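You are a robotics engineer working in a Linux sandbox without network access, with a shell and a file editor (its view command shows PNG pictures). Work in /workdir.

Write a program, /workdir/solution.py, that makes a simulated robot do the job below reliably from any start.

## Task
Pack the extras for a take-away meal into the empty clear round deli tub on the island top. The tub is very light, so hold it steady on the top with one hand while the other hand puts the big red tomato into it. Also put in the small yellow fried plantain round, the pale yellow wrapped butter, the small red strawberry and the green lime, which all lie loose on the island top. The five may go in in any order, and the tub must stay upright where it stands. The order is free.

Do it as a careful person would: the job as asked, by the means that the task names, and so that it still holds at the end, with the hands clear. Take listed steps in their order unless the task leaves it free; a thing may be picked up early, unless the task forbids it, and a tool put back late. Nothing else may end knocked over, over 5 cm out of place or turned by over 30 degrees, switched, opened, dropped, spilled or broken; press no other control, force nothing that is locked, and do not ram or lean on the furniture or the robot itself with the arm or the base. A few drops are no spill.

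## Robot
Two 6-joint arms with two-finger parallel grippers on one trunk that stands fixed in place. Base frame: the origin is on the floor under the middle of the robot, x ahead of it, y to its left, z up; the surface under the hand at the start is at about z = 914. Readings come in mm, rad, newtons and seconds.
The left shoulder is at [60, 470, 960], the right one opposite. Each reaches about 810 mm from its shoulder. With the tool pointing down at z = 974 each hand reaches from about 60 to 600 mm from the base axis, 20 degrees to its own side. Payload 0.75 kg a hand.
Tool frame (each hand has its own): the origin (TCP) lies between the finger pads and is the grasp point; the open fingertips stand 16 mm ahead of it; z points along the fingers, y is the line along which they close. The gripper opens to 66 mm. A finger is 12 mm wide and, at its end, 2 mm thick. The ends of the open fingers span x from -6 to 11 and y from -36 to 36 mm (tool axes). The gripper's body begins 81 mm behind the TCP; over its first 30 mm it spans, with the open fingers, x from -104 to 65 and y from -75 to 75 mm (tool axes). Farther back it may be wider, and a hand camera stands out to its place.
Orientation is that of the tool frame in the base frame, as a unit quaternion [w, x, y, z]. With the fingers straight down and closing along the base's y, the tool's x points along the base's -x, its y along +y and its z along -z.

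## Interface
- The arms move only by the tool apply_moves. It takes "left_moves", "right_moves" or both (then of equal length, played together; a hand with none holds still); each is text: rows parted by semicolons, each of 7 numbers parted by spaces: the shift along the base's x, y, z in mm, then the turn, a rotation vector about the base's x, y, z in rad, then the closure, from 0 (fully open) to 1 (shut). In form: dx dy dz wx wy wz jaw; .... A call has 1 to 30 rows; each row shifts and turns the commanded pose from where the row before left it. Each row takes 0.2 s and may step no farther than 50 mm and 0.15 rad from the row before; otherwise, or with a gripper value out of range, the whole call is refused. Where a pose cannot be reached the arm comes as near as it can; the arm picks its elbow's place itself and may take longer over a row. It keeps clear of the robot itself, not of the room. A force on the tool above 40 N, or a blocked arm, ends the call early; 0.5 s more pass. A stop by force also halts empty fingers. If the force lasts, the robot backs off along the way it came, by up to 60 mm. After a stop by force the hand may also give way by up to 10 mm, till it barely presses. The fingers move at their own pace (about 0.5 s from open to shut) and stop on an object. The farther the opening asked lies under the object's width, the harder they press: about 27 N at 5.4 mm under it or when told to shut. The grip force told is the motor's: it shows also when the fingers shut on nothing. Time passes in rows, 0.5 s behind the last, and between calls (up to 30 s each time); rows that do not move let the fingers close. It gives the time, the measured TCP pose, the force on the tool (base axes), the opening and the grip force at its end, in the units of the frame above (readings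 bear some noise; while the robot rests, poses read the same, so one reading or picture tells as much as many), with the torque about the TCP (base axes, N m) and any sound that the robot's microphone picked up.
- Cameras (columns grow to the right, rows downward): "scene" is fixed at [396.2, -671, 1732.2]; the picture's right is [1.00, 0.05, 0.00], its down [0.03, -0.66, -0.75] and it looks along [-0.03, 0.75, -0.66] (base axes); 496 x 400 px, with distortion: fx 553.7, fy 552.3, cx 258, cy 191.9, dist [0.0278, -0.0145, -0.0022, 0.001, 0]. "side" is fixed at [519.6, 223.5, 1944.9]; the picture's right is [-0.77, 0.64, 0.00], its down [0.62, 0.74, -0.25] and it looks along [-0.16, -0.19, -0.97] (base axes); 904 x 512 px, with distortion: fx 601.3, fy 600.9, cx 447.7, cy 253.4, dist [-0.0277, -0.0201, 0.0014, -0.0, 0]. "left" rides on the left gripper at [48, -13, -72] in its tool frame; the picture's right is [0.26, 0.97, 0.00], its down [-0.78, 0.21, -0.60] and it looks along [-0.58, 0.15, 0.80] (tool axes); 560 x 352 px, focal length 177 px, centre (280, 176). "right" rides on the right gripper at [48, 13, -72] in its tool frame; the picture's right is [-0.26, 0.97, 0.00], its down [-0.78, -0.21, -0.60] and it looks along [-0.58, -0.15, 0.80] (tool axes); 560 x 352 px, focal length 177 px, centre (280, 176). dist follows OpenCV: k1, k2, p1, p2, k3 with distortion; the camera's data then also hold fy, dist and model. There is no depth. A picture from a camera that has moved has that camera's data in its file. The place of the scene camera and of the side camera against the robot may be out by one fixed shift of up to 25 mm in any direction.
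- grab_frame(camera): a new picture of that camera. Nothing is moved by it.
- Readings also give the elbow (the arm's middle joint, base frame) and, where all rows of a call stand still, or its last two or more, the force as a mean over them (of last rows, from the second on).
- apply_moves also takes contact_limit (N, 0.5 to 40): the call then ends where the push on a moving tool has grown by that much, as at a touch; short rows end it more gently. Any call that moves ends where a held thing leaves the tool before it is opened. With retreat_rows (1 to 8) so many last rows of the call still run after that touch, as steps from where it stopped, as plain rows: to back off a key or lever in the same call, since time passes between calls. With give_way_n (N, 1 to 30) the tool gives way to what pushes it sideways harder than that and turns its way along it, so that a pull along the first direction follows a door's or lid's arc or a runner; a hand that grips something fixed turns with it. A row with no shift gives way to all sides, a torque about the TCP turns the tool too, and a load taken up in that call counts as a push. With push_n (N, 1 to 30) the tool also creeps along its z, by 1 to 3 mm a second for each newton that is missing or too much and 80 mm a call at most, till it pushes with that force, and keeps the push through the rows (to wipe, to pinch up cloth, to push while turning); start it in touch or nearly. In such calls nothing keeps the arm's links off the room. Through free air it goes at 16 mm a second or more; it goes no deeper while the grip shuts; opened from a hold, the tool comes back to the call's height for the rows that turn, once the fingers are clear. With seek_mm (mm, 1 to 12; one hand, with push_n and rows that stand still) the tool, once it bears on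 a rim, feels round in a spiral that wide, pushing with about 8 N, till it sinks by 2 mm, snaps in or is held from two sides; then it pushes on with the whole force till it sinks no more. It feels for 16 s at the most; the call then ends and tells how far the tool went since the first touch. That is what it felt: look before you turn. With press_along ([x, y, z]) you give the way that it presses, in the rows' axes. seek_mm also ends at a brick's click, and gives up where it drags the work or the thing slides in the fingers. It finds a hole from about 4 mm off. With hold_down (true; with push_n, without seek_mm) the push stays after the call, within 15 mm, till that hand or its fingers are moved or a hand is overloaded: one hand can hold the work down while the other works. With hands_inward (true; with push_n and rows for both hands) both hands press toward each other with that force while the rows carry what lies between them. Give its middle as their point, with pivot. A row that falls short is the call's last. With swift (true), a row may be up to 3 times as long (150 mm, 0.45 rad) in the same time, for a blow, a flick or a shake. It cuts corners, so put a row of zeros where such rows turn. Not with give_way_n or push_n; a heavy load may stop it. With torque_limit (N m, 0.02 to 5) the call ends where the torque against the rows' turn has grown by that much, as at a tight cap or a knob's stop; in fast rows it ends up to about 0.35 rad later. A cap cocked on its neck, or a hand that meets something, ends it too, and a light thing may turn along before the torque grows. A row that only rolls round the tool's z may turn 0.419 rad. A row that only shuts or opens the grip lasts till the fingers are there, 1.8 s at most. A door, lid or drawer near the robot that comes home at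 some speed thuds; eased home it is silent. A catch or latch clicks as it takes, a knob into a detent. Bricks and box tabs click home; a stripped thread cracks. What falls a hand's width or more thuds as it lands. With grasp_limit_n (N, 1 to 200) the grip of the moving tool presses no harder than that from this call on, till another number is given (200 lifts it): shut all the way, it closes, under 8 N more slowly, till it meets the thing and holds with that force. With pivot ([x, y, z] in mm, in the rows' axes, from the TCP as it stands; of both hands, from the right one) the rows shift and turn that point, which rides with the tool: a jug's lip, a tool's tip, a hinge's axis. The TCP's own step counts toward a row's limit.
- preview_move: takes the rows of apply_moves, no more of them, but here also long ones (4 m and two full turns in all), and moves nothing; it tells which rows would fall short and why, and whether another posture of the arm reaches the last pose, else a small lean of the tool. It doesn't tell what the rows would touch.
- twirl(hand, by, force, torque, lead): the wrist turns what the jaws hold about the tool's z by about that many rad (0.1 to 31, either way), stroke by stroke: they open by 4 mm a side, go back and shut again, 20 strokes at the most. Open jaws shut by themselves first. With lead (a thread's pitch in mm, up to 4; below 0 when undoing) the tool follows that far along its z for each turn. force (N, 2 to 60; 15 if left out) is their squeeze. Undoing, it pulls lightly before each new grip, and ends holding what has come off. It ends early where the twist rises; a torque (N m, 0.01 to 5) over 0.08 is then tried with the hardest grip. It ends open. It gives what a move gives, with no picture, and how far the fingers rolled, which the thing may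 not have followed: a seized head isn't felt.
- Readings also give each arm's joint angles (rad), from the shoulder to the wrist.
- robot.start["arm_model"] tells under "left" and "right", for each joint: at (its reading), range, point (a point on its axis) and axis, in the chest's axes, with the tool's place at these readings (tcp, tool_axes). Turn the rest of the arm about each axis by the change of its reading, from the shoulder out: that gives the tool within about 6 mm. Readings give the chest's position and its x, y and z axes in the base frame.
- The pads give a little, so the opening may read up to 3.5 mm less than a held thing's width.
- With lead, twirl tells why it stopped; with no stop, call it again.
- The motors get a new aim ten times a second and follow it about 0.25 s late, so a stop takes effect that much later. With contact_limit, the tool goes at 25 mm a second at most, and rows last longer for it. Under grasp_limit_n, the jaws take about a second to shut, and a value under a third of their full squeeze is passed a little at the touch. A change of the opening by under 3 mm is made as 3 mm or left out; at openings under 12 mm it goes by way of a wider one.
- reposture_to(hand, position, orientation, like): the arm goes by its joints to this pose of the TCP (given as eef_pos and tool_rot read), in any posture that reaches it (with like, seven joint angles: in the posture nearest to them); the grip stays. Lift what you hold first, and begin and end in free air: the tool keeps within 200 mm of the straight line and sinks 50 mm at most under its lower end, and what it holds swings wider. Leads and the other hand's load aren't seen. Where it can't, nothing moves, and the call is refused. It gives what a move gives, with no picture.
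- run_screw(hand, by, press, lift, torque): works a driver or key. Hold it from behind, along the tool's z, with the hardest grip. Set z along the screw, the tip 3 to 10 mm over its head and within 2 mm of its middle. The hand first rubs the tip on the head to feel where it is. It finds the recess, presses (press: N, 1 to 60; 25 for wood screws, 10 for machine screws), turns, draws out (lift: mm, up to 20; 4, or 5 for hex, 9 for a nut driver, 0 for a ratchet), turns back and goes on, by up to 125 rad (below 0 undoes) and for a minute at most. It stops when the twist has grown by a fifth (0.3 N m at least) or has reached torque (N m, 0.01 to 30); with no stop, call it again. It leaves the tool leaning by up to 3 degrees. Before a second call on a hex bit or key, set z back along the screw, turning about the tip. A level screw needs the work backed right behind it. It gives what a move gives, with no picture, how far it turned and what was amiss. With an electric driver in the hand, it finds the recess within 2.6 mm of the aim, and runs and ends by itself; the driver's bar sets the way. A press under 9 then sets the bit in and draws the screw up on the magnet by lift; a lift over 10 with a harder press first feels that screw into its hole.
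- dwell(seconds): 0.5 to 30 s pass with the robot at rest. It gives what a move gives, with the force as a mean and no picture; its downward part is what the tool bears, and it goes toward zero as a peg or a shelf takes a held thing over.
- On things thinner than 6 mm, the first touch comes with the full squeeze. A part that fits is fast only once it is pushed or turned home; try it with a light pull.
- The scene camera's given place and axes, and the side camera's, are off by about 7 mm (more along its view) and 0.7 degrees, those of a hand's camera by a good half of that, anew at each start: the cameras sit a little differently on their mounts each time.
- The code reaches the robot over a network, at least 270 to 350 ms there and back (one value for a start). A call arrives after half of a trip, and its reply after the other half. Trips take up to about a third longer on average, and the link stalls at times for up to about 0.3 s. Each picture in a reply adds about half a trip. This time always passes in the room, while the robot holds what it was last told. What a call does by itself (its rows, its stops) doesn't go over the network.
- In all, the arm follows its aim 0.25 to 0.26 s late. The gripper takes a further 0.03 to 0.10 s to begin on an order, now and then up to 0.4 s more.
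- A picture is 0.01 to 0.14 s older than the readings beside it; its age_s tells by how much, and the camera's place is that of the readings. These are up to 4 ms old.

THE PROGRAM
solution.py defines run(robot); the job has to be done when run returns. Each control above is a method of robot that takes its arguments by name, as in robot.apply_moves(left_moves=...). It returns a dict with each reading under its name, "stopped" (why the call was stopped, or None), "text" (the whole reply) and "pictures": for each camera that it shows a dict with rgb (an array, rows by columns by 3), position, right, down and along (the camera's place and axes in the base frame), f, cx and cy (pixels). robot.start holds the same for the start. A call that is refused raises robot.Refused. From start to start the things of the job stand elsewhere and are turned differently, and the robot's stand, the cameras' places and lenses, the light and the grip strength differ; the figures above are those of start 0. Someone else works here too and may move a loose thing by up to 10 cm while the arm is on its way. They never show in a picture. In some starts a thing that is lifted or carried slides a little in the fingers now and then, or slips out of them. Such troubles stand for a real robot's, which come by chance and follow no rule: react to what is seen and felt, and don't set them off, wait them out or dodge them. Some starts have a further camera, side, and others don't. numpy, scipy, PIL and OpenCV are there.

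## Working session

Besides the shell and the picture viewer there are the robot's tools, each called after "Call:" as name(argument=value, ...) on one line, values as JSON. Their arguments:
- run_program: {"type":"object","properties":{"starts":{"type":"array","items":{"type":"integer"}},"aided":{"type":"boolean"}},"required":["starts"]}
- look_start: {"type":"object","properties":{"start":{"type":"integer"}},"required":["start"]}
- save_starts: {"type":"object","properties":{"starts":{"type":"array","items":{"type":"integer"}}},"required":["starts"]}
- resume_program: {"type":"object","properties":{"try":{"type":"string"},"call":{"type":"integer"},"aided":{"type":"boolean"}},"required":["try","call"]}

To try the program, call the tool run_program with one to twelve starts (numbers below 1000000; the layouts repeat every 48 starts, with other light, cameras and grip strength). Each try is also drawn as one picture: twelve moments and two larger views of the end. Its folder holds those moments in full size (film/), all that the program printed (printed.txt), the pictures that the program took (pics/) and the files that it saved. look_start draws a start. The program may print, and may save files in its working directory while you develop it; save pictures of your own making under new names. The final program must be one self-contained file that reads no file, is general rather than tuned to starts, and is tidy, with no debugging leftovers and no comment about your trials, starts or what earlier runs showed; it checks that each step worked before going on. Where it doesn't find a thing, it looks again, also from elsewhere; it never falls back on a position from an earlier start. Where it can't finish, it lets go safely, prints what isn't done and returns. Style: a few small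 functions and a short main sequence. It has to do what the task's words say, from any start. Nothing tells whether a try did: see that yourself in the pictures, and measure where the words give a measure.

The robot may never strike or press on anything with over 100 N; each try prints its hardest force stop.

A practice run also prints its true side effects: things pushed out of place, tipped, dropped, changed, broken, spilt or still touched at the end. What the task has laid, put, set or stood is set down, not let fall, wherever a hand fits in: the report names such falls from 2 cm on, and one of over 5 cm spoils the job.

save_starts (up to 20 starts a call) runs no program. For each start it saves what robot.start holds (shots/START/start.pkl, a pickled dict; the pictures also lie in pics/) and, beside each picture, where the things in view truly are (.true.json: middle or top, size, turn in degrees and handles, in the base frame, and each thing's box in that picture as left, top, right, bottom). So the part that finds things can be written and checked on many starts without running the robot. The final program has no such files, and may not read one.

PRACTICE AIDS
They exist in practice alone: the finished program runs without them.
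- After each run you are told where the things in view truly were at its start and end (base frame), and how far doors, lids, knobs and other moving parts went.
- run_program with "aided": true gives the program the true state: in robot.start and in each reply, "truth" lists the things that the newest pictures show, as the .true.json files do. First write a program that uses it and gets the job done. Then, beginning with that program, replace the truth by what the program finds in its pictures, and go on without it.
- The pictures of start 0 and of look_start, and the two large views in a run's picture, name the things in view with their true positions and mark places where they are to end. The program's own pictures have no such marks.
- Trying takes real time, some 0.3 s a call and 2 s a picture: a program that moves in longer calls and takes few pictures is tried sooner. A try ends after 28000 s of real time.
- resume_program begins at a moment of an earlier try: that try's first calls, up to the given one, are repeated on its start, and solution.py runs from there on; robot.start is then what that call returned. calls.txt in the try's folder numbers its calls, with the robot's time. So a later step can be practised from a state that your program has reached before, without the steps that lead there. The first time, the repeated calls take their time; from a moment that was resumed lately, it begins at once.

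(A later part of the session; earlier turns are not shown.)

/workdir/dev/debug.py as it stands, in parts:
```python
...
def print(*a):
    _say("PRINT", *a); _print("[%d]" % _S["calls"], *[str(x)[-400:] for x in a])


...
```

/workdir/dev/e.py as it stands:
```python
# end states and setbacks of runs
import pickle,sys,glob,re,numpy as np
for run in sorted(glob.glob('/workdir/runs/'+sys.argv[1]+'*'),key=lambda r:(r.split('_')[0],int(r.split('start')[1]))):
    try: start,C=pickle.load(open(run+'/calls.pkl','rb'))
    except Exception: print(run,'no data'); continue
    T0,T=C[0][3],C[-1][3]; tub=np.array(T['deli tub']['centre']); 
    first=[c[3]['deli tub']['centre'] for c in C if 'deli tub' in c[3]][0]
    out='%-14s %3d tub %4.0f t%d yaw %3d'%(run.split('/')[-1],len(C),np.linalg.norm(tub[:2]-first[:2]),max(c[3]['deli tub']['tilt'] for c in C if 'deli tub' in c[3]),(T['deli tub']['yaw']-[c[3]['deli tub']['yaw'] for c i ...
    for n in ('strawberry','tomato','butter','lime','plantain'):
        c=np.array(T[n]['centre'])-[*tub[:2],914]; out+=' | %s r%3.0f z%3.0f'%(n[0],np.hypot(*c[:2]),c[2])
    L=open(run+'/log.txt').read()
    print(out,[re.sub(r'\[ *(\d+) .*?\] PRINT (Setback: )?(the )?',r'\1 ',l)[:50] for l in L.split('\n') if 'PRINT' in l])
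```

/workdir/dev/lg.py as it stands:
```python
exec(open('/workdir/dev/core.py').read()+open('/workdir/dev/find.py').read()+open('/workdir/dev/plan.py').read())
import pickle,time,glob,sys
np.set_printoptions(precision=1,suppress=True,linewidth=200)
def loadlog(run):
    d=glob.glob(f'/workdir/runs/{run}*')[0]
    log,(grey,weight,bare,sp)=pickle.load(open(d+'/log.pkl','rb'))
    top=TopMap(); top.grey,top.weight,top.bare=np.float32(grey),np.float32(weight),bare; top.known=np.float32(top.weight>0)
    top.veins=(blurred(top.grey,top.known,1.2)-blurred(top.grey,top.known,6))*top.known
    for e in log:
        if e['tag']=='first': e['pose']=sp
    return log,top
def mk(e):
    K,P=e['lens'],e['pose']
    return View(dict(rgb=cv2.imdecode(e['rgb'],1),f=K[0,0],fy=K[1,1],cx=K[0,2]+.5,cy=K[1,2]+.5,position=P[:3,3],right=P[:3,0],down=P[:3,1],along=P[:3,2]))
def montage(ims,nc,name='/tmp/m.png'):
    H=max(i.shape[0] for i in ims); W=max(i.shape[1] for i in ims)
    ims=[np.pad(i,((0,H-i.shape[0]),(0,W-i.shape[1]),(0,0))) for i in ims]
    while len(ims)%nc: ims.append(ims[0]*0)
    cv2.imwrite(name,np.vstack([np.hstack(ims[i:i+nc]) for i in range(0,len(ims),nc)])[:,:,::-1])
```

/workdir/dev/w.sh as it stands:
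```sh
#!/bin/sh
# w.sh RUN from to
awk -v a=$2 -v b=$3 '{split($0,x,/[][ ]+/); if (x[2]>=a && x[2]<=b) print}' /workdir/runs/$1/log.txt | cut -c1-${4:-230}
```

Call:
run_program(starts=[1,5,6,7,9,11,13,21,23,33,34,36], aided=true)

```text
start 1: the program ran to its end; ended at 303 s after 180 calls; force stops 0; side effects: none; picture: runs/020_start1/film.png
truly, at the start (base frame, mm): empty deli tub middle [472.0, -65.0, 953.0], turned 175.0 degrees; tomato middle [315.0, 51.0, 938.0], turned -172.0 degrees; fried plantain round middle [282.0, -89.0, 928.0], turned -50.0 degrees; wrapped butter middle [397.0, -216.0, 945.0], turned 178.0 degrees; hulled strawberry middle [535.0, -286.0, 927.0], turned 160.0 degrees; lime middle [351.0, -339.0, 933.0], turned 9.0 degrees; kitchen scale tare button middle [594.0, 405.0, 933.0], slid to -0.0 (shut 0.0, open 2.0); lid middle [633.0, -443.0, 1113.0], turned -170.0 degrees; lid middle [548.0, -525.0, 1032.0], turned 180.0 degrees; kitchen timer start button middle [566.0, 731.0, 948.0], slid to -0.0 (shut 0.0, open 3.0)
truly, at the end (base frame, mm): empty deli tub middle [479.0, -61.0, 953.0], turned 171.0 degrees; tomato middle [471.0, -68.0, 942.0], turned 46.0 degrees; fried plantain round middle [463.0, -32.0, 999.0], turned -131.0 degrees; wrapped butter middle [470.0, -83.0, 996.0], turned 148.0 degrees; hulled strawberry middle [490.0, -36.0, 931.0], turned 107.0 degrees; lime middle [498.0, -42.0, 980.0], turned 68.0 degrees; lid middle [548.0, -525.0, 1032.0], turned 180.0 degrees; yogurt tub middle [548.0, -525.0, 974.0], turned 180.0 degrees; lid middle [633.0, -443.0, 1113.0], turned -170.0 degrees; oil bottle middle [633.0, -443.0, 1016.0], turned -170.0 degrees; kitchen scale tare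 button middle [594.0, 405.0, 933.0], slid to -0.0 (shut 0.0, open 2.0); vacuum flask lid middle [634.0, -608.0, 1071.0], turned 155.0 degrees; empty blue sachet middle [460.0, -715.0, 925.0], turned -150.0 degrees; vacuum flask middle [635.0, -605.0, 989.0], turned 155.0 degrees; cutlery top drawer middle [422.0, -595.0, 751.0], slid to 0.0 (shut 0.0, open 298.0); kitchen scale middle [680.0, 460.0, 923.0], turned -90.0 degrees
truly, parts that move: kitchen scale tare button slides from 0 (shut) to 2 (open) mm: -0 at the start, -0 to -0 on the way, -0 at the end; kitchen timer start button slides from 0 (shut) to 3 (open) mm: -0 at the start, -0 to -0 on the way, -0 at the end; lunch box drawer slides from 0 (shut) to 298 (open) mm: 0 at the start, 0 to 0 on the way, 0 at the end; cutlery top drawer slides from 0 (shut) to 298 (open) mm: 0 at the start, 0 to 0 on the way, 0 at the end; probe thermometer on button slides from 0 (shut) to 3 (open) mm: -0 at the start, -0 to -0 on the way, -0 at the end

start 5: the program ran to its end; ended at 368 s after 207 calls; force stops 0; side effects: none; picture: runs/020_start5/film.png
truly, at the start (base frame, mm): empty deli tub middle [491.0, 82.0, 953.0], turned 127.0 degrees; tomato middle [348.0, 14.0, 938.0], turned 40.0 degrees; fried plantain round middle [466.0, -61.0, 928.0], turned 38.0 degrees; wrapped butter middle [436.0, -146.0, 945.0], turned 77.0 degrees; hulled strawberry middle [603.0, -221.0, 927.0], turned 82.0 degrees; lime middle [325.0, -381.0, 933.0], turned 58.0 degrees; kitchen scale tare button middle [594.0, 355.0, 933.0], slid to -0.0 (shut 0.0, open 2.0); kitchen timer dial middle [580.0, 718.0, 954.0], turned to 0.0 degrees (shut 0.0, open 270.0); kitchen timer middle [590.0, 710.0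, 929.0], turned -90.0 degrees
truly, at the end (base frame, mm): empty deli tub middle [492.0, 73.0, 953.0], turned 128.0 degrees; tomato middle [479.0, 84.0, 943.0], turned 144.0 degrees; fried plantain round middle [495.0, 103.0, 977.0], turned 55.0 degrees; wrapped butter middle [509.0, 52.0, 988.0], turned -116.0 degrees; hulled strawberry middle [519.0, 75.0, 931.0], turned 120.0 degrees; lime middle [469.0, 62.0, 979.0], turned 130.0 degrees; lid middle [548.0, -575.0, 1032.0], turned 180.0 degrees; yogurt tub middle [548.0, -575.0, 974.0], turned 180.0 degrees; lid middle [633.0, -493.0, 1113.0], turned -170.0 degrees; kitchen scale tare button middle [594.0, 355.0, 933.0], slid to -0.0 (shut 0.0, open 2.0); oil bottle middle [633.0, -493.0, 1016.0], turned -170.0 degrees; kitchen timer start button middle [566.0, 681.0, 948.0], slid to -0.0 (shut 0.0, open 3.0); vacuum flask lid middle [634.0, -658.0, 1071.0], turned 155.0 degrees; empty blue sachet middle [460.0, -765.0, 925.0], turned -150.0 degrees; kitchen scale middle [680.0, 410.0, 923.0], turned -90.0 degrees; vacuum flask middle [635.0, -655.0, 989.0], turned 155.0 degrees
truly, parts that move: kitchen scale tare button slides from 0 (shut) to 2 (open) mm: -0 at the start, -0 to -0 on the way, -0 at the end; kitchen timer dial turns from 0 (shut) to 270 (open) degrees: 0 at the start, 0 to 0 on the way, 0 at the end; lunch box drawer slides from 0 (shut) to 298 (open) mm: 0 at the start, 0 to 0 on the way, 0 at the end; linen top drawer slides from 0 (shut) to 298 (open) mm: -0 at the start, -0 to -0 on the way, -0 at the end; probe thermometer on button slides from 0 (shut) to 3 (open) mm: -0 at the start, -0 to -0 on the way, -0 at the end; cutlery top drawer slides from 0 (shut) to 298 (open) mm: 0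 at the start, 0 to 0 on the way, 0 at the end; kitchen timer start button slides from 0 (shut) to 3 (open) mm: -0 at the start, -0 to -0 on the way, -0 at the end

start 6: the program ran to its end; ended at 352 s after 207 calls; force stops 0; side effects: none; picture: runs/020_start6/film.png
truly, at the start (base frame, mm): empty deli tub middle [518.0, 3.0, 953.0], turned -60.0 degrees; tomato middle [501.0, 150.0, 938.0], turned 100.0 degrees; fried plantain round middle [329.0, -104.0, 928.0], turned -15.0 degrees; wrapped butter middle [412.0, -161.0, 945.0], turned 8.0 degrees; hulled strawberry middle [508.0, -173.0, 927.0], turned -89.0 degrees; lime middle [344.0, -273.0, 933.0], turned 4.0 degrees; kitchen scale tare button middle [644.0, 405.0, 933.0], slid to -0.0 (shut 0.0, open 2.0)
truly, at the end (base frame, mm): empty deli tub middle [515.0, -1.0, 953.0], turned -48.0 degrees; tomato middle [511.0, -11.0, 942.0], turned 38.0 degrees; fried plantain round middle [494.0, -24.0, 983.0], turned -87.0 degrees; wrapped butter middle [513.0, 23.0, 988.0], turned 20.0 degrees; hulled strawberry middle [527.0, 22.0, 933.0], turned 138.0 degrees; lime middle [535.0, -22.0, 982.0], turned -90.0 degrees; lid middle [598.0, -525.0, 1032.0], turned 180.0 degrees; yogurt tub middle [598.0, -525.0, 974.0], turned 180.0 degrees; lid middle [683.0, -443.0, 1113.0], turned -170.0 degrees; kitchen scale tare button middle [644.0, 405.0, 933.0], slid to -0.0 (shut 0.0, open 2.0); oil bottle middle [683.0, -443.0, 1016.0], turned -170.0 degrees; empty blue sachet middle [510.0, -715.0, 925.0], turned -150.0 degrees; vacuum flask lid middle [684.0, -608.0, 1071.0], turned 155.0 degrees
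truly, parts that move: kitchen scale tare button slides from 0 (shut) to 2 (open) mm: -0 at the start, -0 to -0 on the way, -0 at the end; lunch box drawer slides from 0 (shut) to 298 (open) mm: 0 at the start, 0 to 0 on the way, 0 at the end; probe thermometer on button slides from 0 (shut) to 3 (open) mm: -0 at the start, -0 to -0 on the way, -0 at the end; cutlery top drawer slides from 0 (shut) to 298 (open) mm: 0 at the start, 0 to 0 on the way, 0 at the end

start 7: the program ran to its end; ended at 321 s after 177 calls; force stops 0; side effects: none; picture: runs/020_start7/film.png
truly, at the start (base frame, mm): empty deli tub middle [529.0, -35.0, 953.0], turned -169.0 degrees; tomato middle [375.0, 58.0, 938.0], turned 90.0 degrees; fried plantain round middle [322.0, -114.0, 928.0], turned -49.0 degrees; wrapped butter middle [403.0, -176.0, 945.0], turned -8.0 degrees; hulled strawberry middle [667.0, -239.0, 927.0], turned 49.0 degrees; lime middle [432.0, -375.0, 933.0], turned 140.0 degrees; kitchen scale tare button middle [644.0, 405.0, 933.0], slid to -0.0 (shut 0.0, open 2.0)
truly, at the end (base frame, mm): empty deli tub middle [528.0, -31.0, 953.0], turned -167.0 degrees; tomato middle [524.0, -47.0, 943.0], turned -49.0 degrees; fried plantain round middle [525.0, -71.0, 1003.0], turned -35.0 degrees; wrapped butter middle [519.0, -18.0, 993.0], turned -89.0 degrees; hulled strawberry middle [550.0, -15.0, 931.0], turned -22.0 degrees; lime middle [558.0, -35.0, 1001.0], turned 137.0 degrees; lid middle [598.0, -525.0, 1032.0], turned 180.0 degrees; yogurt tub middle [598.0, -525.0, 974.0], turned 180.0 degrees; lid middle [683.0, -443.0, 1113.0], turned -170.0 degrees; kitchen scale tare button middle [644.0, 405.0, 933.0], slid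 to -0.0 (shut 0.0, open 2.0); oil bottle middle [683.0, -443.0, 1016.0], turned -170.0 degrees; empty blue sachet middle [510.0, -715.0, 925.0], turned -150.0 degrees; vacuum flask lid middle [684.0, -608.0, 1071.0], turned 155.0 degrees
truly, parts that move: kitchen scale tare button slides from 0 (shut) to 2 (open) mm: -0 at the start, -0 to -0 on the way, -0 at the end; lunch box drawer slides from 0 (shut) to 298 (open) mm: 0 at the start, 0 to 0 on the way, 0 at the end; probe thermometer on button slides from 0 (shut) to 3 (open) mm: -0 at the start, -0 to -0 on the way, -0 at the end; cutlery top drawer slides from 0 (shut) to 298 (open) mm: 0 at the start, 0 to 0 on the way, 0 at the end

start 9: the program ran to its end; ended at 487 s after 278 calls; force stops 0; side effects: none; picture: runs/020_start9/film.png
truly, at the start (base frame, mm): empty deli tub middle [515.0, 90.0, 953.0], turned -3.0 degrees; tomato middle [416.0, 319.0, 938.0], turned -175.0 degrees; fried plantain round middle [355.0, 54.0, 928.0], turned 155.0 degrees; wrapped butter middle [335.0, -175.0, 945.0], turned 18.0 degrees; hulled strawberry middle [623.0, -32.0, 927.0], turned 165.0 degrees; lime middle [524.0, -332.0, 933.0], turned 121.0 degrees
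truly, at the end (base frame, mm): empty deli tub middle [524.0, 80.0, 953.0], turned 10.0 degrees; tomato middle [517.0, 95.0, 943.0], turned 115.0 degrees; fried plantain round middle [520.0, 112.0, 993.0], turned 127.0 degrees; wrapped butter middle [549.0, 73.0, 977.0], turned -92.0 degrees; hulled strawberry middle [546.0, 66.0, 931.0], turned 137.0 degrees; lime middle [499.0, 76.0, 981.0], turned -9.0 degrees; lid middle [598.0, -475.0, 1032.0], turned 180.0 degrees; yogurt tub middle [598.0, -475.0, 974.0], turned 180.0 degrees; lid middle [683.0, -393.0, 1113.0], turned -170.0 degrees; empty blue sachet middle [510.0, -665.0, 925.0], turned -150.0 degrees; oil bottle middle [683.0, -393.0, 1016.0], turned -170.0 degrees; vacuum flask lid middle [683.0, -558.0, 1071.0], turned 155.0 degrees; cutlery top drawer middle [472.0, -545.0, 751.0], slid to 0.0 (shut 0.0, open 298.0); vacuum flask middle [685.0, -555.0, 989.0], turned 155.0 degrees; folded salmon slice middle [460.0, -798.0, 979.0], turned 163.0 degrees; folded salmon slice middle [517.0, -771.0, 981.0], turned 85.0 degrees
truly, parts that move: lunch box drawer slides from 0 (shut) to 298 (open) mm: 0 at the start, 0 to 0 on the way, 0 at the end; kitchen scale tare button slides from 0 (shut) to 2 (open) mm: -0 at the start, -0 to -0 on the way, -0 at the end; probe thermometer on button slides from 0 (shut) to 3 (open) mm: -0 at the start, -0 to -0 on the way, -0 at the end; cutlery top drawer slides from 0 (shut) to 298 (open) mm: 0 at the start, 0 to 0 on the way, 0 at the end
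[124] Setback: the butter slipped from the fingers
[157] Setback: the butter slipped from the fingers

start 11: the program ran to its end; ended at 347 s after 189 calls; force stops 0; side effects: none; picture: runs/020_start11/film.png
truly, at the start (base frame, mm): empty deli tub middle [494.0, -28.0, 953.0], turned 7.0 degrees; tomato middle [448.0, 167.0, 938.0], turned -176.0 degrees; fried plantain round middle [324.0, 81.0, 928.0], turned -147.0 degrees; wrapped butter middle [279.0, -122.0, 945.0], turned 20.0 degrees; hulled strawberry middle [524.0, -223.0, 927.0], turned 53.0 degrees; lime middle [337.0, -275.0, 933.0], turned 1.0 degrees; kitchen scale tare button middle [594.0, 405.0, 933.0], slid to -0.0 (shut 0.0, open 2.0)
truly, at the end (base frame, mm): empty deli tub middle [501.0, -35.0, 953.0], turned 5.0 degrees; tomato middle [485.0, -37.0, 946.0], turned 101.0 degrees; fried plantain round middle [489.0, -2.0, 1001.0], turned 61.0 degrees; wrapped butter middle [518.0, -42.0, 988.0], turned 114.0 degrees; hulled strawberry middle [518.0, -13.0, 931.0], turned 99.0 degrees; lime middle [472.0, -37.0, 993.0], turned 29.0 degrees; lid middle [548.0, -525.0, 1032.0], turned 180.0 degrees; yogurt tub middle [548.0, -525.0, 974.0], turned 180.0 degrees; lid middle [633.0, -443.0, 1113.0], turned -170.0 degrees; kitchen scale tare button middle [594.0, 405.0, 933.0], slid to -0.0 (shut 0.0, open 2.0); oil bottle middle [633.0, -443.0, 1016.0], turned -170.0 degrees; vacuum flask lid middle [633.0, -608.0, 1071.0], turned 155.0 degrees; empty blue sachet middle [460.0, -715.0, 925.0], turned -150.0 degrees; vacuum flask middle [635.0, -605.0, 989.0], turned 155.0 degrees; cutlery top drawer middle [421.0, -595.0, 751.0], slid to 0.0 (shut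 0.0, open 298.0); kitchen scale middle [680.0, 460.0, 923.0], turned -90.0 degrees
truly, parts that move: kitchen scale tare button slides from 0 (shut) to 2 (open) mm: -0 at the start, -0 to -0 on the way, -0 at the end; lunch box drawer slides from 0 (shut) to 298 (open) mm: 0 at the start, 0 to 0 on the way, 0 at the end; probe thermometer on button slides from 0 (shut) to 3 (open) mm: -0 at the start, -0 to -0 on the way, -0 at the end; cutlery top drawer slides from 0 (shut) to 298 (open) mm: 0 at the start, 0 to 0 on the way, 0 at the end

start 13: the program ran to its end; ended at 421 s after 242 calls; force stops 0; side effects: none; picture: runs/020_start13/film.png
truly, at the start (base frame, mm): empty deli tub middle [501.0, -42.0, 953.0], turned -105.0 degrees; tomato middle [512.0, 158.0, 938.0], turned 88.0 degrees; fried plantain round middle [372.0, 8.0, 928.0], turned -149.0 degrees; wrapped butter middle [347.0, -218.0, 945.0], turned -117.0 degrees; hulled strawberry middle [606.0, -181.0, 927.0], turned 172.0 degrees; lime middle [499.0, -376.0, 933.0], turned 3.0 degrees; kitchen timer start button middle [616.0, 631.0, 948.0], slid to -0.0 (shut 0.0, open 3.0); kitchen timer dial middle [630.0, 668.0, 954.0], turned to 0.0 degrees (shut 0.0, open 270.0); kitchen scale tare button middle [644.0, 305.0, 933.0], slid to -0.0 (shut 0.0, open 2.0)
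truly, at the end (base frame, mm): empty deli tub middle [496.0, -42.0, 953.0], turned -109.0 degrees; tomato middle [480.0, -40.0, 949.0], turned -106.0 degrees; fried plantain round middle [519.0, -12.0, 1001.0], turned 84.0 degrees; wrapped butter middle [512.0, -59.0, 997.0], turned -147.0 degrees; hulled strawberry middle [518.0, -25.0, 931.0], turned -160.0 degrees; lime middle [481.0, -18.0, 990.0], turned -55.0 degrees; lid middle [598.0, -625.0, 1032.0], turned 180.0 degrees; yogurt tub middle [598.0, -625.0, 974.0], turned 180.0 degrees; lid middle [683.0, -543.0, 1113.0], turned -170.0 degrees; kitchen scale tare button middle [644.0, 305.0, 933.0], slid to -0.0 (shut 0.0, open 2.0); kitchen timer start button middle [616.0, 631.0, 948.0], slid to -0.0 (shut 0.0, open 3.0); oil bottle middle [683.0, -543.0, 1016.0], turned -170.0 degrees
truly, parts that move: kitchen timer start button slides from 0 (shut) to 3 (open) mm: -0 at the start, -0 to -0 on the way, -0 at the end; kitchen timer dial turns from 0 (shut) to 270 (open) degrees: 0 at the start, 0 to 0 on the way, 0 at the end; kitchen scale tare button slides from 0 (shut) to 2 (open) mm: -0 at the start, -0 to -0 on the way, -0 at the end; lunch box drawer slides from 0 (shut) to 298 (open) mm: 0 at the start, 0 to 0 on the way, 0 at the end; probe thermometer on button slides from 0 (shut) to 3 (open) mm: -0 at the start, -0 to -0 on the way, -0 at the end; linen top drawer slides from 0 (shut) to 298 (open) mm: -0 at the start, -0 to -0 on the way, -0 at the end; cutlery top drawer slides from 0 (shut) to 298 (open) mm: 0 at the start, 0 to 0 on the way, 0 at the end
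[127] Setback: the butter slipped from the fingers

start 21: the program ran to its end; ended at 323 s after 182 calls; force stops 0; side effects: none; picture: runs/020_start21/film.png
truly, at the start (base frame, mm): empty deli tub middle [462.0, 190.0, 953.0], turned 79.0 degrees; tomato middle [350.0, 106.0, 938.0], turned 102.0 degrees; fried plantain round middle [357.0, 20.0, 928.0], turned -115.0 degrees; wrapped butter middle [450.0, -15.0, 945.0], turned -43.0 degrees; hulled strawberry middle [591.0, -25.0, 927.0], turned 13.0 degrees; lime middle [363.0, -141.0, 933.0], turned -79.0 degrees; lid middle [548.0, -475.0, 1032.0], turned 180.0 degrees; yogurt tub middle [548.0, -475.0, 974.0], turned 180.0 degrees; lid middle [633.0, -393.0, 1113.0], turned -170.0 degrees; empty blue sachet middle [460.0, -665.0, 925.0], turned -150.0 degrees; vacuum flask lid middle [634.0, -558.0, 1071.0], turned 155.0 degrees; oil bottle middle [633.0, -393.0, 1016.0], turned -170.0 degrees; vacuum flask middle [635.0, -555.0, 989.0], turned 155.0 degrees; folded salmon slice middle [467.0, -771.0, 981.0], turned 85.0 degrees; folded salmon slice middle [391.0, -841.0, 981.0], turned 164.0 degrees; folded salmon slice middle [515.0, -790.0, 980.0], turned 45.0 degrees
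truly, at the end (base frame, mm): empty deli tub middle [464.0, 192.0, 953.0], turned 78.0 degrees; tomato middle [464.0, 206.0, 945.0], turned 175.0 degrees; fried plantain round middle [490.0, 207.0, 990.0], turned -78.0 degrees; wrapped butter middle [465.0, 167.0, 985.0], turned -2.0 degrees; hulled strawberry middle [452.0, 172.0, 929.0], turned 116.0 degrees; lime middle [451.0, 217.0, 993.0], turned 97.0 degrees; lid middle [548.0, -475.0, 1032.0], turned 180.0 degrees; yogurt tub middle [548.0, -475.0, 974.0], turned 180.0 degrees; lid middle [633.0, -393.0, 1113.0], turned -170.0 degrees; empty blue sachet middle [460.0, -665.0, 925.0], turned -150.0 degrees; oil bottle middle [633.0, -393.0, 1016.0], turned -170.0 degrees; kitchen scale tare button middle [594.0, 455.0, 933.0], slid to -0.0 (shut 0.0, open 2.0); vacuum flask lid middle [634.0, -558.0, 1071.0], turned 155.0 degrees; vacuum flask middle [635.0, -555.0, 989.0], turned 155.0 degrees; cutlery top drawer middle [422.0, -545.0, 751.0], slid to 0.0 (shut 0.0, open 298.0); folded salmon slice middle [467.0, -771.0, 981.0], turned 85.0 degrees
truly, parts that move: lunch box drawer slides from 0 (shut) to 298 (open) mm: 0 at the start, 0 to 0 on the way, 0 at the end; kitchen scale tare button slides from 0 (shut) to 2 (open) mm: -0 at the start, -0 to -0 on the way, -0 at the end; probe thermometer on button slides from 0 (shut) to 3 (open) mm: -0 at the start, -0 to -0 on the way, -0 at the end; cutlery top drawer slides from 0 (shut) to 298 (open) mm: 0 at the start, 0 to 0 on the way, 0 at the end

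start 23: the program ran to its end; ended at 311 s after 177 calls; force stops 0; side effects: none; picture: runs/020_start23/film.png
truly, at the start (base frame, mm): empty deli tub middle [487.0, -7.0, 953.0], turned 80.0 degrees; tomato middle [459.0, 215.0, 938.0], turned 48.0 degrees; fried plantain round middle [315.0, -108.0, 928.0], turned 65.0 degrees; wrapped butter middle [413.0, -169.0, 945.0], turned -142.0 degrees; hulled strawberry middle [581.0, -134.0, 927.0], turned -84.0 degrees; lime middle [380.0, -355.0, 933.0], turned -50.0 degrees; kitchen scale tare button middle [594.0, 455.0, 933.0], slid to -0.0 (shut 0.0, open 2.0); lid middle [633.0, -393.0, 1113.0], turned -170.0 degrees; lid middle [548.0, -475.0, 1032.0], turned 180.0 degrees; oil bottle middle [633.0, -393.0, 1016.0], turned -170.0 degrees; yogurt tub middle [548.0, -475.0, 974.0], turned 180.0 degrees
truly, at the end (base frame, mm): empty deli tub middle [482.0, -14.0, 953.0], turned 91.0 degrees; tomato middle [473.0, -6.0, 942.0], turned 2.0 degrees; fried plantain round middle [452.0, -18.0, 985.0], turned 133.0 degrees; wrapped butter middle [493.0, -38.0, 988.0], turned -147.0 degrees; hulled strawberry middle [513.0, -17.0, 930.0], turned 18.0 degrees; lime middle [480.0, 14.0, 982.0], turned -116.0 degrees; lid middle [548.0, -475.0, 1032.0], turned 180.0 degrees; yogurt tub middle [548.0, -475.0, 974.0], turned 180.0 degrees; lid middle [633.0, -393.0, 1113.0], turned -170.0 degrees; oil bottle middle [633.0, -393.0, 1016.0], turned -170.0 degrees; empty blue sachet middle [460.0, -665.0, 925.0], turned -150.0 degrees; kitchen scale tare button middle [594.0, 455.0, 933.0], slid to -0.0 (shut 0.0, open 2.0); vacuum flask lid middle [633.0, -558.0, 1071.0], turned 155.0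 degrees; vacuum flask middle [635.0, -555.0, 989.0], turned 155.0 degrees; folded salmon slice middle [467.0, -771.0, 981.0], turned 85.0 degrees; folded salmon slice middle [410.0, -798.0, 979.0], turned 163.0 degrees
truly, parts that move: kitchen scale tare button slides from 0 (shut) to 2 (open) mm: -0 at the start, -0 to -0 on the way, -0 at the end; lunch box drawer slides from 0 (shut) to 298 (open) mm: 0 at the start, 0 to 0 on the way, 0 at the end; probe thermometer on button slides from 0 (shut) to 3 (open) mm: -0 at the start, -0 to -0 on the way, -0 at the end; cutlery top drawer slides from 0 (shut) to 298 (open) mm: 0 at the start, 0 to 0 on the way, 0 at the end

start 33: the program ran to its end; ended at 335 s after 187 calls; force stops 1, the hardest at 40 N; side effects: none; picture: runs/020_start33/film.png
truly, at the start (base frame, mm): empty deli tub middle [533.0, 22.0, 953.0], turned -162.0 degrees; tomato middle [325.0, 141.0, 938.0], turned 26.0 degrees; fried plantain round middle [399.0, -15.0, 928.0], turned 173.0 degrees; wrapped butter middle [332.0, -92.0, 945.0], turned 2.0 degrees; hulled strawberry middle [484.0, -141.0, 927.0], turned 120.0 degrees; lime middle [355.0, -262.0, 933.0], turned -84.0 degrees; kitchen timer start button middle [616.0, 631.0, 948.0], slid to -0.0 (shut 0.0, open 3.0); kitchen timer dial middle [630.0, 668.0, 954.0], turned to 0.0 degrees (shut 0.0, open 270.0); lunch box drawer middle [473.0, -115.0, 768.0], slid to 0.0 (shut 0.0, open 298.0)
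truly, at the end (base frame, mm): empty deli tub middle [535.0, 13.0, 953.0], turned -151.0 degrees; tomato middle [529.0, 1.0, 943.0], turned -53.0 degrees; fried plantain round middle [511.0, -4.0, 992.0], turned -87.0 degrees; wrapped butter middle [532.0, 41.0, 993.0], turned 15.0 degrees; hulled strawberry middle [539.0, 43.0, 930.0], turned -91.0 degrees; lime middle [553.0, -8.0, 981.0], turned -14.0 degrees; lid middle [598.0, -625.0, 1032.0], turned 180.0 degrees; yogurt tub middle [598.0, -625.0, 974.0], turned 180.0 degrees; lid middle [683.0, -543.0, 1113.0], turned -170.0 degrees; kitchen scale tare button middle [644.0, 305.0, 933.0], slid to -0.0 (shut 0.0, open 2.0); kitchen timer start button middle [616.0, 631.0, 948.0], slid to -0.0 (shut 0.0, open 3.0); oil bottle middle [683.0, -543.0, 1016.0], turned -170.0 degrees
truly, parts that move: kitchen timer start button slides from 0 (shut) to 3 (open) mm: -0 at the start, -0 to -0 on the way, -0 at the end; kitchen timer dial turns from 0 (shut) to 270 (open) degrees: 0 at the start, 0 to 0 on the way, 0 at the end; lunch box drawer slides from 0 (shut) to 298 (open) mm: 0 at the start, 0 to 0 on the way, 0 at the end; kitchen scale tare button slides from 0 (shut) to 2 (open) mm: -0 at the start, -0 to -0 on the way, -0 at the end; probe thermometer on button slides from 0 (shut) to 3 (open) mm: -0 at the start, -0 to -0 on the way, -0 at the end; linen top drawer slides from 0 (shut) to 298 (open) mm: -0 at the start, -0 to -0 on the way, -0 at the end

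start 34: the program ran to its end; ended at 391 s after 221 calls; force stops 0; side effects: none; picture: runs/020_start34/film.png
truly, at the start (base frame, mm): empty deli tub middle [536.0, 6.0, 953.0], turned -110.0 degrees; tomato middle [328.0, 71.0, 938.0], turned -68.0 degrees; fried plantain round middle [416.0, 30.0, 928.0], turned 66.0 degrees; wrapped butter middle [415.0, -168.0, 945.0], turned 28.0 degrees; hulled strawberry middle [635.0, -259.0, 927.0], turned -175.0 degrees; lime middle [407.0, -372.0, 933.0], turned 113.0 degrees; kitchen timer dial middle [630.0, 668.0, 954.0], turned to 0.0 degrees (shut 0.0, open 270.0)
truly, at the end (base frame, mm): empty deli tub middle [533.0, -5.0, 953.0], turned -101.0 degrees; tomato middle [526.0, 6.0, 942.0], turned 49.0 degrees; fried plantain round middle [525.0, 31.0, 1006.0], turned 156.0 degrees; wrapped butter middle [530.0, -13.0, 987.0], turned 117.0 degrees; hulled strawberry middle [559.0, -18.0, 929.0], turned 178.0 degrees; lime middle [564.0, 13.0, 1003.0], turned 129.0 degrees; lid middle [598.0, -625.0, 1032.0], turned 180.0 degrees; yogurt tub middle [598.0, -625.0, 974.0], turned 180.0 degrees; lid middle [683.0, -543.0, 1113.0], turned -170.0 degrees; kitchen scale tare button middle [644.0, 305.0, 933.0], slid to -0.0 (shut 0.0, open 2.0); oil bottle middle [683.0, -543.0, 1016.0], turned -170.0 degrees
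truly, parts that move: kitchen timer dial turns from 0 (shut) to 270 (open) degrees: 0 at the start, 0 to 0 on the way, 0 at the end; kitchen scale tare button slides from 0 (shut) to 2 (open) mm: -0 at the start, -0 to -0 on the way, -0 at the end; lunch box drawer slides from 0 (shut) to 298 (open) mm: 0 at the start, 0 to 0 on the way, 0 at the end; probe thermometer on button slides from 0 (shut) to 3 (open) mm: -0 at the start, -0 to -0 on the way, -0 at the end; linen top drawer slides from 0 (shut) to 298 (open) mm: -0 at the start, -0 to -0 on the way, -0 at the end
[100] Setback: the butter slipped from the fingers

start 36: the program ran to its end; ended at 418 s after 234 calls; force stops 0; side effects: none; picture: runs/020_start36/film.png
truly, at the start (base frame, mm): empty deli tub middle [539.0, 98.0, 953.0], turned 161.0 degrees; tomato middle [423.0, 235.0, 938.0], turned 85.0 degrees; fried plantain round middle [345.0, 21.0, 928.0], turned -151.0 degrees; wrapped butter middle [424.0, -139.0, 945.0], turned 10.0 degrees; hulled strawberry middle [651.0, -232.0, 927.0], turned -106.0 degrees; lime middle [396.0, -349.0, 933.0], turned 46.0 degrees; kitchen scale tare button middle [644.0, 405.0, 933.0], slid to -0.0 (shut 0.0, open 2.0)
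truly, at the end (base frame, mm): empty deli tub middle [541.0, 102.0, 953.0], turned 157.0 degrees; tomato middle [548.0, 116.0, 942.0], turned 12.0 degrees; fried plantain round middle [553.0, 129.0, 987.0], turned 120.0 degrees; wrapped butter middle [519.0, 89.0, 989.0], turned -67.0 degrees; hulled strawberry middle [553.0, 75.0, 931.0], turned -109.0 degrees; lime middle [568.0, 93.0, 981.0], turned 126.0 degrees; lid middle [598.0, -525.0, 1032.0], turned 180.0 degrees; yogurt tub middle [598.0, -525.0, 974.0], turned 180.0 degrees; lid middle [683.0, -443.0, 1113.0], turned -170.0 degrees; kitchen scale tare button middle [644.0, 405.0, 933.0], slid to -0.0 (shut 0.0, open 2.0); oil bottle middle [683.0, -443.0, 1016.0], turned -170.0 degrees; empty blue sachet middle [510.0, -715.0, 925.0], turned -150.0 degrees; vacuum flask lid middle [683.0, -608.0, 1071.0], turned 155.0 degrees
truly, parts that move: kitchen scale tare button slides from 0 (shut) to 2 (open) mm: -0 at the start, -0 to -0 on the way, -0 at the end; lunch box drawer slides from 0 (shut) to 298 (open) mm: 0 at the start, 0 to 0 on the way, 0 at the end; kitchen timer start button slides from 0 (shut) to 3 (open) mm: -0 at the start, -0 to -0 on the way, -0 at the end; probe thermometer on button slides from 0 (shut) to 3 (open) mm: -0 at the start, -0 to -0 on the way, -0 at the end
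```

```bash
cd /workdir/dev; python3 e.py 020; python3 d8.py "020*" butter | cut -c1-160; python3 d9.py "020*" | grep -E " X|MOVED [bltps]" | cut -c1-150; for r in 020_start1 020_start7 020_start11 020_start13 020_start34; do echo $r; awk '/== pack butter/{f=1} f' ../runs/$r/log.txt | grep "lowered.*load" | cut -c1-190 | sed 's/err.*F/F/'; done
```

```text
020_start1     180 tub    8 t4 yaw  -4 | s r 27 z 17 | t r 11 z 28 | b r 24 z 82 | l r 27 z 66 | p r 33 z 85 []
020_start5     207 tub    9 t3 yaw   1 | s r 27 z 17 | t r 17 z 29 | b r 27 z 74 | l r 25 z 65 | p r 30 z 63 []
020_start6     207 tub    5 t2 yaw  12 | s r 26 z 19 | t r 11 z 28 | b r 24 z 74 | l r 29 z 68 | p r 31 z 69 []
020_start7     177 tub    4 t5 yaw   2 | s r 27 z 17 | t r 16 z 29 | b r 16 z 79 | l r 30 z 87 | p r 40 z 89 []
020_start9     278 tub   13 t6 yaw  13 | s r 26 z 17 | t r 17 z 29 | b r 26 z 63 | l r 25 z 67 | p r 32 z 79 ['124 butter slipped from the fingers', '157 butter slipped from the fingers']
020_start11    189 tub   10 t5 yaw  -2 | s r 28 z 17 | t r 16 z 32 | b r 18 z 74 | l r 29 z 79 | p r 35 z 87 []
020_start13    242 tub    5 t3 yaw  -4 | s r 28 z 17 | t r 16 z 35 | b r 23 z 83 | l r 28 z 76 | p r 38 z 87 ['127 butter slipped from the fingers']
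020_start21    182 tub    3 t0 yaw  -1 | s r 23 z 15 | t r 14 z 31 | b r 25 z 71 | l r 28 z 79 | p r 30 z 76 []
020_start23    177 tub    9 t2 yaw  11 | s r 31 z 16 | t r 12 z 28 | b r 26 z 74 | l r 28 z 68 | p r 30 z 71 []
020_start33    187 tub    9 t1 yaw  11 | s r 30 z 16 | t r 13 z 29 | b r 28 z 79 | l r 28 z 67 | p r 29 z 78 []
020_start34    221 tub   11 t3 yaw   9 | s r 29 z 15 | t r 13 z 28 | b r  9 z 73 | l r 36 z 89 | p r 37 z 92 ['100 butter slipped from the fingers']
020_start36    234 tub    4 t5 yaw  -4 | s r 30 z 17 | t r 16 z 28 | b r 26 z 75 | l r 28 z 67 | p r 30 z 73 []
s/020_start1  98 r butter w 44.2 f 8.1 c [-0.1 -1.6  4.5] yaw 178 tilt 0 | w 43.8 dz 5 tilt 2 | w 43.8 dz 5 tilt 2 | w 43.8 dz -0 tilt 20
/020_start11 101 r butter w 45.9 f 9.0 c [-1.2  0.3  4.5] yaw 4 tilt 0 | w 45.9 dz 4 tilt 2 | w 45.9 dz 5 tilt 3 | w 45.9 dz 2 tilt 54
/020_start13 125 r butter w 43.5 f 8.8 c [-4.6  3.9  7. ] yaw -117 tilt 0 | w 43.3 dz 6 tilt 2 | w 25.3 dz -102 tilt 0 X | w 31.4 dz -102 tilt 0
/020_start13 157 r butter w 44.7 f 8.9 c [-6.2  1.2  2.5] yaw -131 tilt 0 | w 44.5 dz 2 tilt 2 | w 44.5 dz 3 tilt 2 | w 44.5 dz 13 tilt 37
/020_start21  98 l butter w 44.5 f 9.5 c [1.6 1.4 5.3] yaw -47 tilt 0 | w 43.9 dz 5 tilt 0 | w 43.9 dz 6 tilt 7 | w 43.9 dz 0 tilt 32
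/020_start23  95 r butter w 44.1 f 8.5 c [ 1.5 -5.   3.3] yaw -143 tilt 0 | w 43.8 dz 4 tilt 1 | w 43.8 dz 4 tilt 1 | w 43.8 dz -1 tilt 25
/020_start33  98 l butter w 40.4 f 8.9 c [-2.4  5.1  6.7] yaw -10 tilt 1 | w 40.0 dz 7 tilt 1 | w 40.0 dz 5 tilt 5 | w 40.0 dz 3 tilt 34
/020_start34  98 r butter w 45.6 f 7.8 c [-3.6  0.8  5.1] yaw 27 tilt 0 | w 45.2 dz 5 tilt 1 | w 34.4 dz -114 tilt 100 X | w 40.3 dz -111 tilt 100
/020_start34 130 r butter w 59.1 f 7.6 c [ 7.5 16.  -2.6] yaw 110 tilt 119 | w 51.9 dz -19 tilt 145 | w 50.7 dz -19 tilt 145 | w 50.7 dz -3 tilt 108
/020_start36 122 l butter w 37.8 f 9.8 c [-18.2  12.4   0.1] yaw -31 tilt 0 | w 37.1 dz -0 tilt 1 | w 37.1 dz 0 tilt 5 | w 36.7 dz 15 tilt 29
s/020_start5 122 r butter w 45.8 f 8.1 c [-1.4  5.5  7.3] yaw 69 tilt 0 | w 45.4 dz 8 tilt 0 | w 45.4 dz 8 tilt 8 | w 45.4 dz 6 tilt 68
s/020_start6  94 r butter w 45.2 f 7.7 c [-2.9  2.1  3.5] yaw 7 tilt 0 | w 44.9 dz 4 tilt 1 | w 44.9 dz 4 tilt 1 | w 44.9 dz 4 tilt 11
s/020_start6 119 l butter w 46.1 f 8.3 c [1.4 4.4 1.8] yaw -80 tilt 0 | w 45.8 dz 2 tilt 0 | w 45.8 dz 2 tilt 9 | w 45.8 dz 2 tilt 37
s/020_start7  96 r butter w 46.0 f 8.8 c [1.5 2.2 2.2] yaw -7 tilt 0 | w 45.2 dz 2 tilt 1 | w 45.2 dz 2 tilt 2 | w 45.2 dz 5 tilt 34
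s/020_start9 123 l butter w 59.9 f 7.5 c [ 0.2  1.2 -1.9] yaw 16 tilt 0 | w 31.4 dz -33 tilt 0 X | w 37.8 dz -32 tilt 0 | w 37.8 dz -65 tilt 0
s/020_start9 156 l butter w 51.8 f 8.1 c [0.1 0.2 0.4] yaw -7 tilt 0 | w 38.4 dz -24 tilt 1 X | w 44.4 dz -25 tilt 0 | w 44.4 dz -51 tilt 0
s/020_start9 189 l butter w 44.0 f 8.7 c [0.6 1.4 0.6] yaw -29 tilt 1 | w 43.5 dz 1 tilt 0 | w 43.5 dz 2 tilt 5 | w 43.5 dz 4 tilt 70
/020_start1 73 MOVED strawberry [499. -48. 932.] -> [478. -29. 934.] hands [70. 83.] [array([526., -33., 995.]), array([ 463.,  -78., 1000.])]
020_start11 88 MOVED butter [ 279. -122.  945.] -> [ 309. -186.  945.] hands [573.  96.] [array([ 290.,  423., 1127.]), array([ 279., -117., 1005.])]
020_start13 127 slid butter [-0.  6. -7.] -> [-31.  -8. 100.] w 43.3 25.3 f 9.5 z 50 -> 133 X
020_start21 71 MOVED strawberry [466. 173. 930.] -> [448. 174. 930.] hands [65. 68.] [array([469., 206., 987.]), array([458., 145., 992.])]
020_start23 71 MOVED strawberry [500.   8. 932.] -> [513. -17. 930.] hands [70. 78.] [array([469.,   8., 996.]), array([ 537.,  -30., 1003.])]
020_start33 65 MOVED strawberry [542.  51. 929.] -> [533.  44. 932.] hands [246.  88.] [array([ 454.,  248., 1047.]), array([570., -12., 989.])]
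020_start34 100 slid butter [ 4.  1. -5.] -> [ 16. -50. 117.] w 45.2 34.4 f 8.8 z 49 -> 139 X
020_start36 87 MOVED strawberry [538.  77. 933.] -> [551.  77. 934.] hands [285.  65.] [array([ 460.,  328., 1043.]), array([575.,  50., 988.])]
/020_start5 108 MOVED butter [ 436. -146.  945.] -> [ 512. -131.  945.] hands [614. 101.] [array([ 288.,  421., 1128.]), array([ 442., -136., 1018.])]
/020_start6 129 MOVED tomato [506.  -5. 945.] -> [512. -13. 943.] hands [ 78. 503.] [array([ 507.,   22., 1018.]), array([ 289., -424., 1128.])]
/020_start9 124 slid butter [2. 1. 0.] -> [29.  3. 17.] w 59.9 31.4 f 7.5 z 33 -> 64 X
/020_start9 157 slid butter [-0.  0. -0.] -> [18.  2. 18.] w 51.8 38.4 f 8.1 z 31 -> 56 X
020_start1
[107 183s]    lowered right [ -9.8 -25.5 100.7] ang [  1.  21. -28.] F 5 load [-10.7 -26.4  98.4] true [-11. -27. 102.]
[131 222s]    lowered right [15.6 19.7 74.8] ang [23. 10. 63.] F 29 load [18.5 21.5 66.2] true [19. 19. 68.]
[157 265s]    lowered right [-14.7  24.4  96.3] ang [ -8.  39. -78.] F 26 load [-16.6  30.   92.9] true [-18.  32.  90.]
020_start7
[104 193s]    lowered right [-26.  -10.9 102.1] ang [ 27.  11. -78.] F 21 load [-24.  -11.9 101.7] true [-26. -14. 105.]
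[130 236s]    lowered right [ 27.3 -17.1 102.7] ang [ 21.  34. -39.] F 20 load [ 28.6 -14.3  97. ] true [ 31. -17.  98.]
[154 277s]    lowered right [ -6.7 -38.7 113. ] ang [ 4. 38. -3.] F 24 load [ -7.8 -33.8 107.1] true [-10. -44. 106.]
020_start11
[110 205s]    lowered right [ 23.1 -14.7  89.3] ang [29. 46. 71.] F 17 load [ 23.6 -15.4  91.2] true [ 16. -14.  92.]
[137 253s]    lowered right [-27.6 -16.6  94.1] ang [20. 14. 17.] F 26 load [-26.3 -13.5  89.4] true [-27. -14.  88.]
[163 302s]    lowered right [-14.6  27.9 102.7] ang [ 16.  32. -84.] F 22 load [-13.4  32.3  98.2] true [-17.  37.  99.]
020_start13
[166 291s]    lowered right [  5.2 -27.5 102.7] ang [ 1. 37. -1.] F 20 load [  4.  -26.5 103.6] true [  4. -29. 106.]
[191 333s]    lowered right [-13.9  24.1  92.3] ang [ 22.  22. -39.] F 22 load [-14.   27.7  83.7] true [-13.  25.  83.]
[216 378s]    lowered right [ 18.2  21.8 102.5] ang [  20.   34. -122.] F 19 load [21.9 25.8 97. ] true [24. 26. 99.]
020_start34
[140 250s]    lowered right [-15.1 -20.9  99. ] ang [20. 30. 74.] F 16 load [-16.5 -22.1  97.4] true [-6.  2. 91.]
[166 297s]    lowered right [ 26.5   5.4 106.4] ang [40. 33. 11.] F 18 load [ 30.6   8.6 100. ] true [32.  9. 99.]
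[194 346s]    lowered left [ -8.4  39.5 110.4] ang [ 11. -41.  85.] F 24 load [ -7.   33.  105.5] true [ -9.  31. 102.]
```

```bash
cd /workdir/dev; cat v2.py; ./w.sh 020_start9 95 190 170 | grep -v "moved err\|look .* jump"; python3 - <<'EOF'
exec(open('lg.py').read())
for run in sorted(glob.glob('/workdir/runs/02*')+glob.glob('/workdir/runs/019*')):
    log,top=loadlog(run.split('/')[-1]+'/'); out=[]; last=None
    for e in log:
        if not e['foods'] or e['foods']['butter'][0] is None or e['foods']['butter'][1] or any(h[2]=='butter' for h in e['hands']): continue
        F=e['foods']['butter'][0]; t=e['truth']['butter']
        if last is not None and np.allclose(F,last): continue
        last=F; yaw=np.degrees(np.arctan2(F[1,1],F[0,1])); d=F[:2,3]-t['centre'][:2]
        out.append('%d:%+.0f°/%.0f'%(e['call'],(yaw-t['yaw']+90)%180-90,np.hypot(*d)))
    print(run[-11:],*out)
EOF
```

```text
# v2.py RUN call call ... : views with the believed outlines
exec(open('lg.py').read())
log,top=loadlog(sys.argv[1]); ims=[]
for e in log:
    if str(e['call']) in sys.argv[2:]:
        v=mk(e); im=v.rgb.copy()
        for f in menu():
            t=e['truth'].get(f.name)
            if t:
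                fr=pose(t['centre'],np.eye(3)); print(e['call'],e['tag'],f.name,'agree at truth %.2f'%f.agreement(fr,[v]))
            m=f.mask(v); cs=cv2.findContours(m,cv2.RETR_LIST,cv2.CHAIN_APPROX_NONE)[0]
            cv2.drawContours(im,cs,-1,{'strawberry':(255,0,255),'tomato':(255,0,255),'butter':(0,0,255),'lime':(0,255,255),'plantain':(0,0,0)}[f.name],1)
        c=np.int32(v.pixels(np.r_[e['tub'],RIM-10])); r=60 if e['tag']=='scene' else 110
        ims.append(cv2.resize(cv2.getRectSubPix(im,(2*r,2*r),(float(c[0]),float(c[1]))),(440,440)))
montage(ims,4)
[ 97 168s]    lowered left [-5.5 18.8 82.6] ang [ 10. -20. -68.] err [-1.9 -0.2  6.3] [-0.4 -0.3  0.4] F 23 load [-6.2 16.4 78.7] true [-2. 23. 79.]
[ 98 169s]    jaw left 60.9 -> 60.3 0.0
[104 179s]    jaw right 25.1 -> 25.3 0.2
[106 182s] -- check_packed right tomato
[110 190s]    tub moved 5.0 [ 0. -2.] tilt (0, 1.0, [512.0, 85.0, 953.0]) ['3.5/7.1', '6.4/6.8']
[110 190s] tub [512.  83.] err [ 0. -2.] tilt 0 | stra IN[ 21. -18.   9.]true[ 22. -17.  17.] | toma IN[-3. 13. 29.]true[-4. 17. 29.] | butt e[-4.  2. -5.] | lime e[-6. -
[110 190s] == pack butter
[110 190s] -- pick left butter
[115 205s]    follow butter moved 1.9 agree 0.79 [-2.6  0.7 -2.8]
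[117 208s]    between 0.90
[122 214s]    lowered left [-179.8 -257.1   30. ] ang [ 54. -33. -32.] err [-0.1 -0.3  2. ] [-1.5  0.5 -3. ] F 20
[123 215s]    jaw left 0.0 -> 59.9 7.5
[124 218s] STOPPED stopped in row 3 (left hand): the held thing left the tool; the commanded pose is now the measured one ([335.7, -175.6, 978.3], [2.5, -7.8, 3.4])
[124 218s] PRINT Setback: the butter slipped from the fingers
[124 218s] == free_hands
[125 219s]    jaw left 37.4 -> 37.8 0.1
[130 228s] == survey
[145 254s]    tub moved 2.8 [-2. -4.] tilt (0, 1.0, [512.0, 85.0, 953.0]) ['5.2/6.3', '9.2/9.8', '6.2/6.8', '0.0/4.0', '1.5/4.4', '7.1/8.3', '0.0/4.4']
[145 254s] tub [510.  81.] err [-2. -4.] tilt 0 | stra IN[ 21. -18.   9.]true[ 22. -17.  17.] | toma IN[-3. 13. 29.]true[-4. 17. 29.] | butt e[-5.  3. -5.] | lime e[-7. -
[145 254s] == pack butter
[145 254s] -- pick left butter
[148 264s]    follow butter moved 3.6 agree 0.79 [-2.8 -0.4 -3. ]
[150 267s]    between 0.89
[155 273s]    lowered left [-175.  -257.3   29.8] ang [ 53. -34. -33.] err [-0.1  0.6  1.4] [-1.8  0.2 -2.8] F 16
[156 275s]    jaw left 0.0 -> 51.8 8.1
[157 277s] STOPPED stopped in row 3 (left hand): the held thing left the tool; the commanded pose is now the measured one ([338.7, -176.3, 969.5], [-1.3, 1.4, 0.8])
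[157 277s] PRINT Setback: the butter slipped from the fingers
[157 277s] == free_hands
[158 279s]    jaw left 44.4 -> 44.4 0.0
[163 287s] == survey
[178 312s]    tub moved 0.0 [-2. -4.] tilt (0, 1.0, [512.0, 85.0, 953.0]) ['5.0/6.2', '3.6/5.7', '5.2/6.0', '0.0/4.5', '0.2/6.5', '3.5/5.1', '0.0/5.1']
[178 312s] tub [510.  81.] err [-2. -4.] tilt 0 | stra IN[ 21. -18.   9.]true[ 22. -17.  17.] | toma IN[-3. 13. 29.]true[-4. 17. 29.] | butt e[-4.  2. -5.] | lime e[-6. -
[178 312s] == pack butter
[178 312s] -- pick left butter
[181 323s]    follow butter moved 3.4 agree 0.85 [-1.  -0.5 -2.9]
[183 326s]    between 0.87
[188 333s]    lowered left [-165.1 -260.3   29.9] ang [ 52. -36. -35.] err [-0.3  0.7  1.2] [-1.7  0.4 -2.6] F 16
[189 335s]    jaw left 0.0 -> 44.0 8.7
[190 337s] -- put_in left Traceback (most recent call last):
  File "<stdin>", line 3, in <module>
  File "<string>", line 6, in loadlog
NotADirectoryError: [Errno 20] Not a directory: '/workdir/runs/019_start0/log.txt/log.pkl'
```

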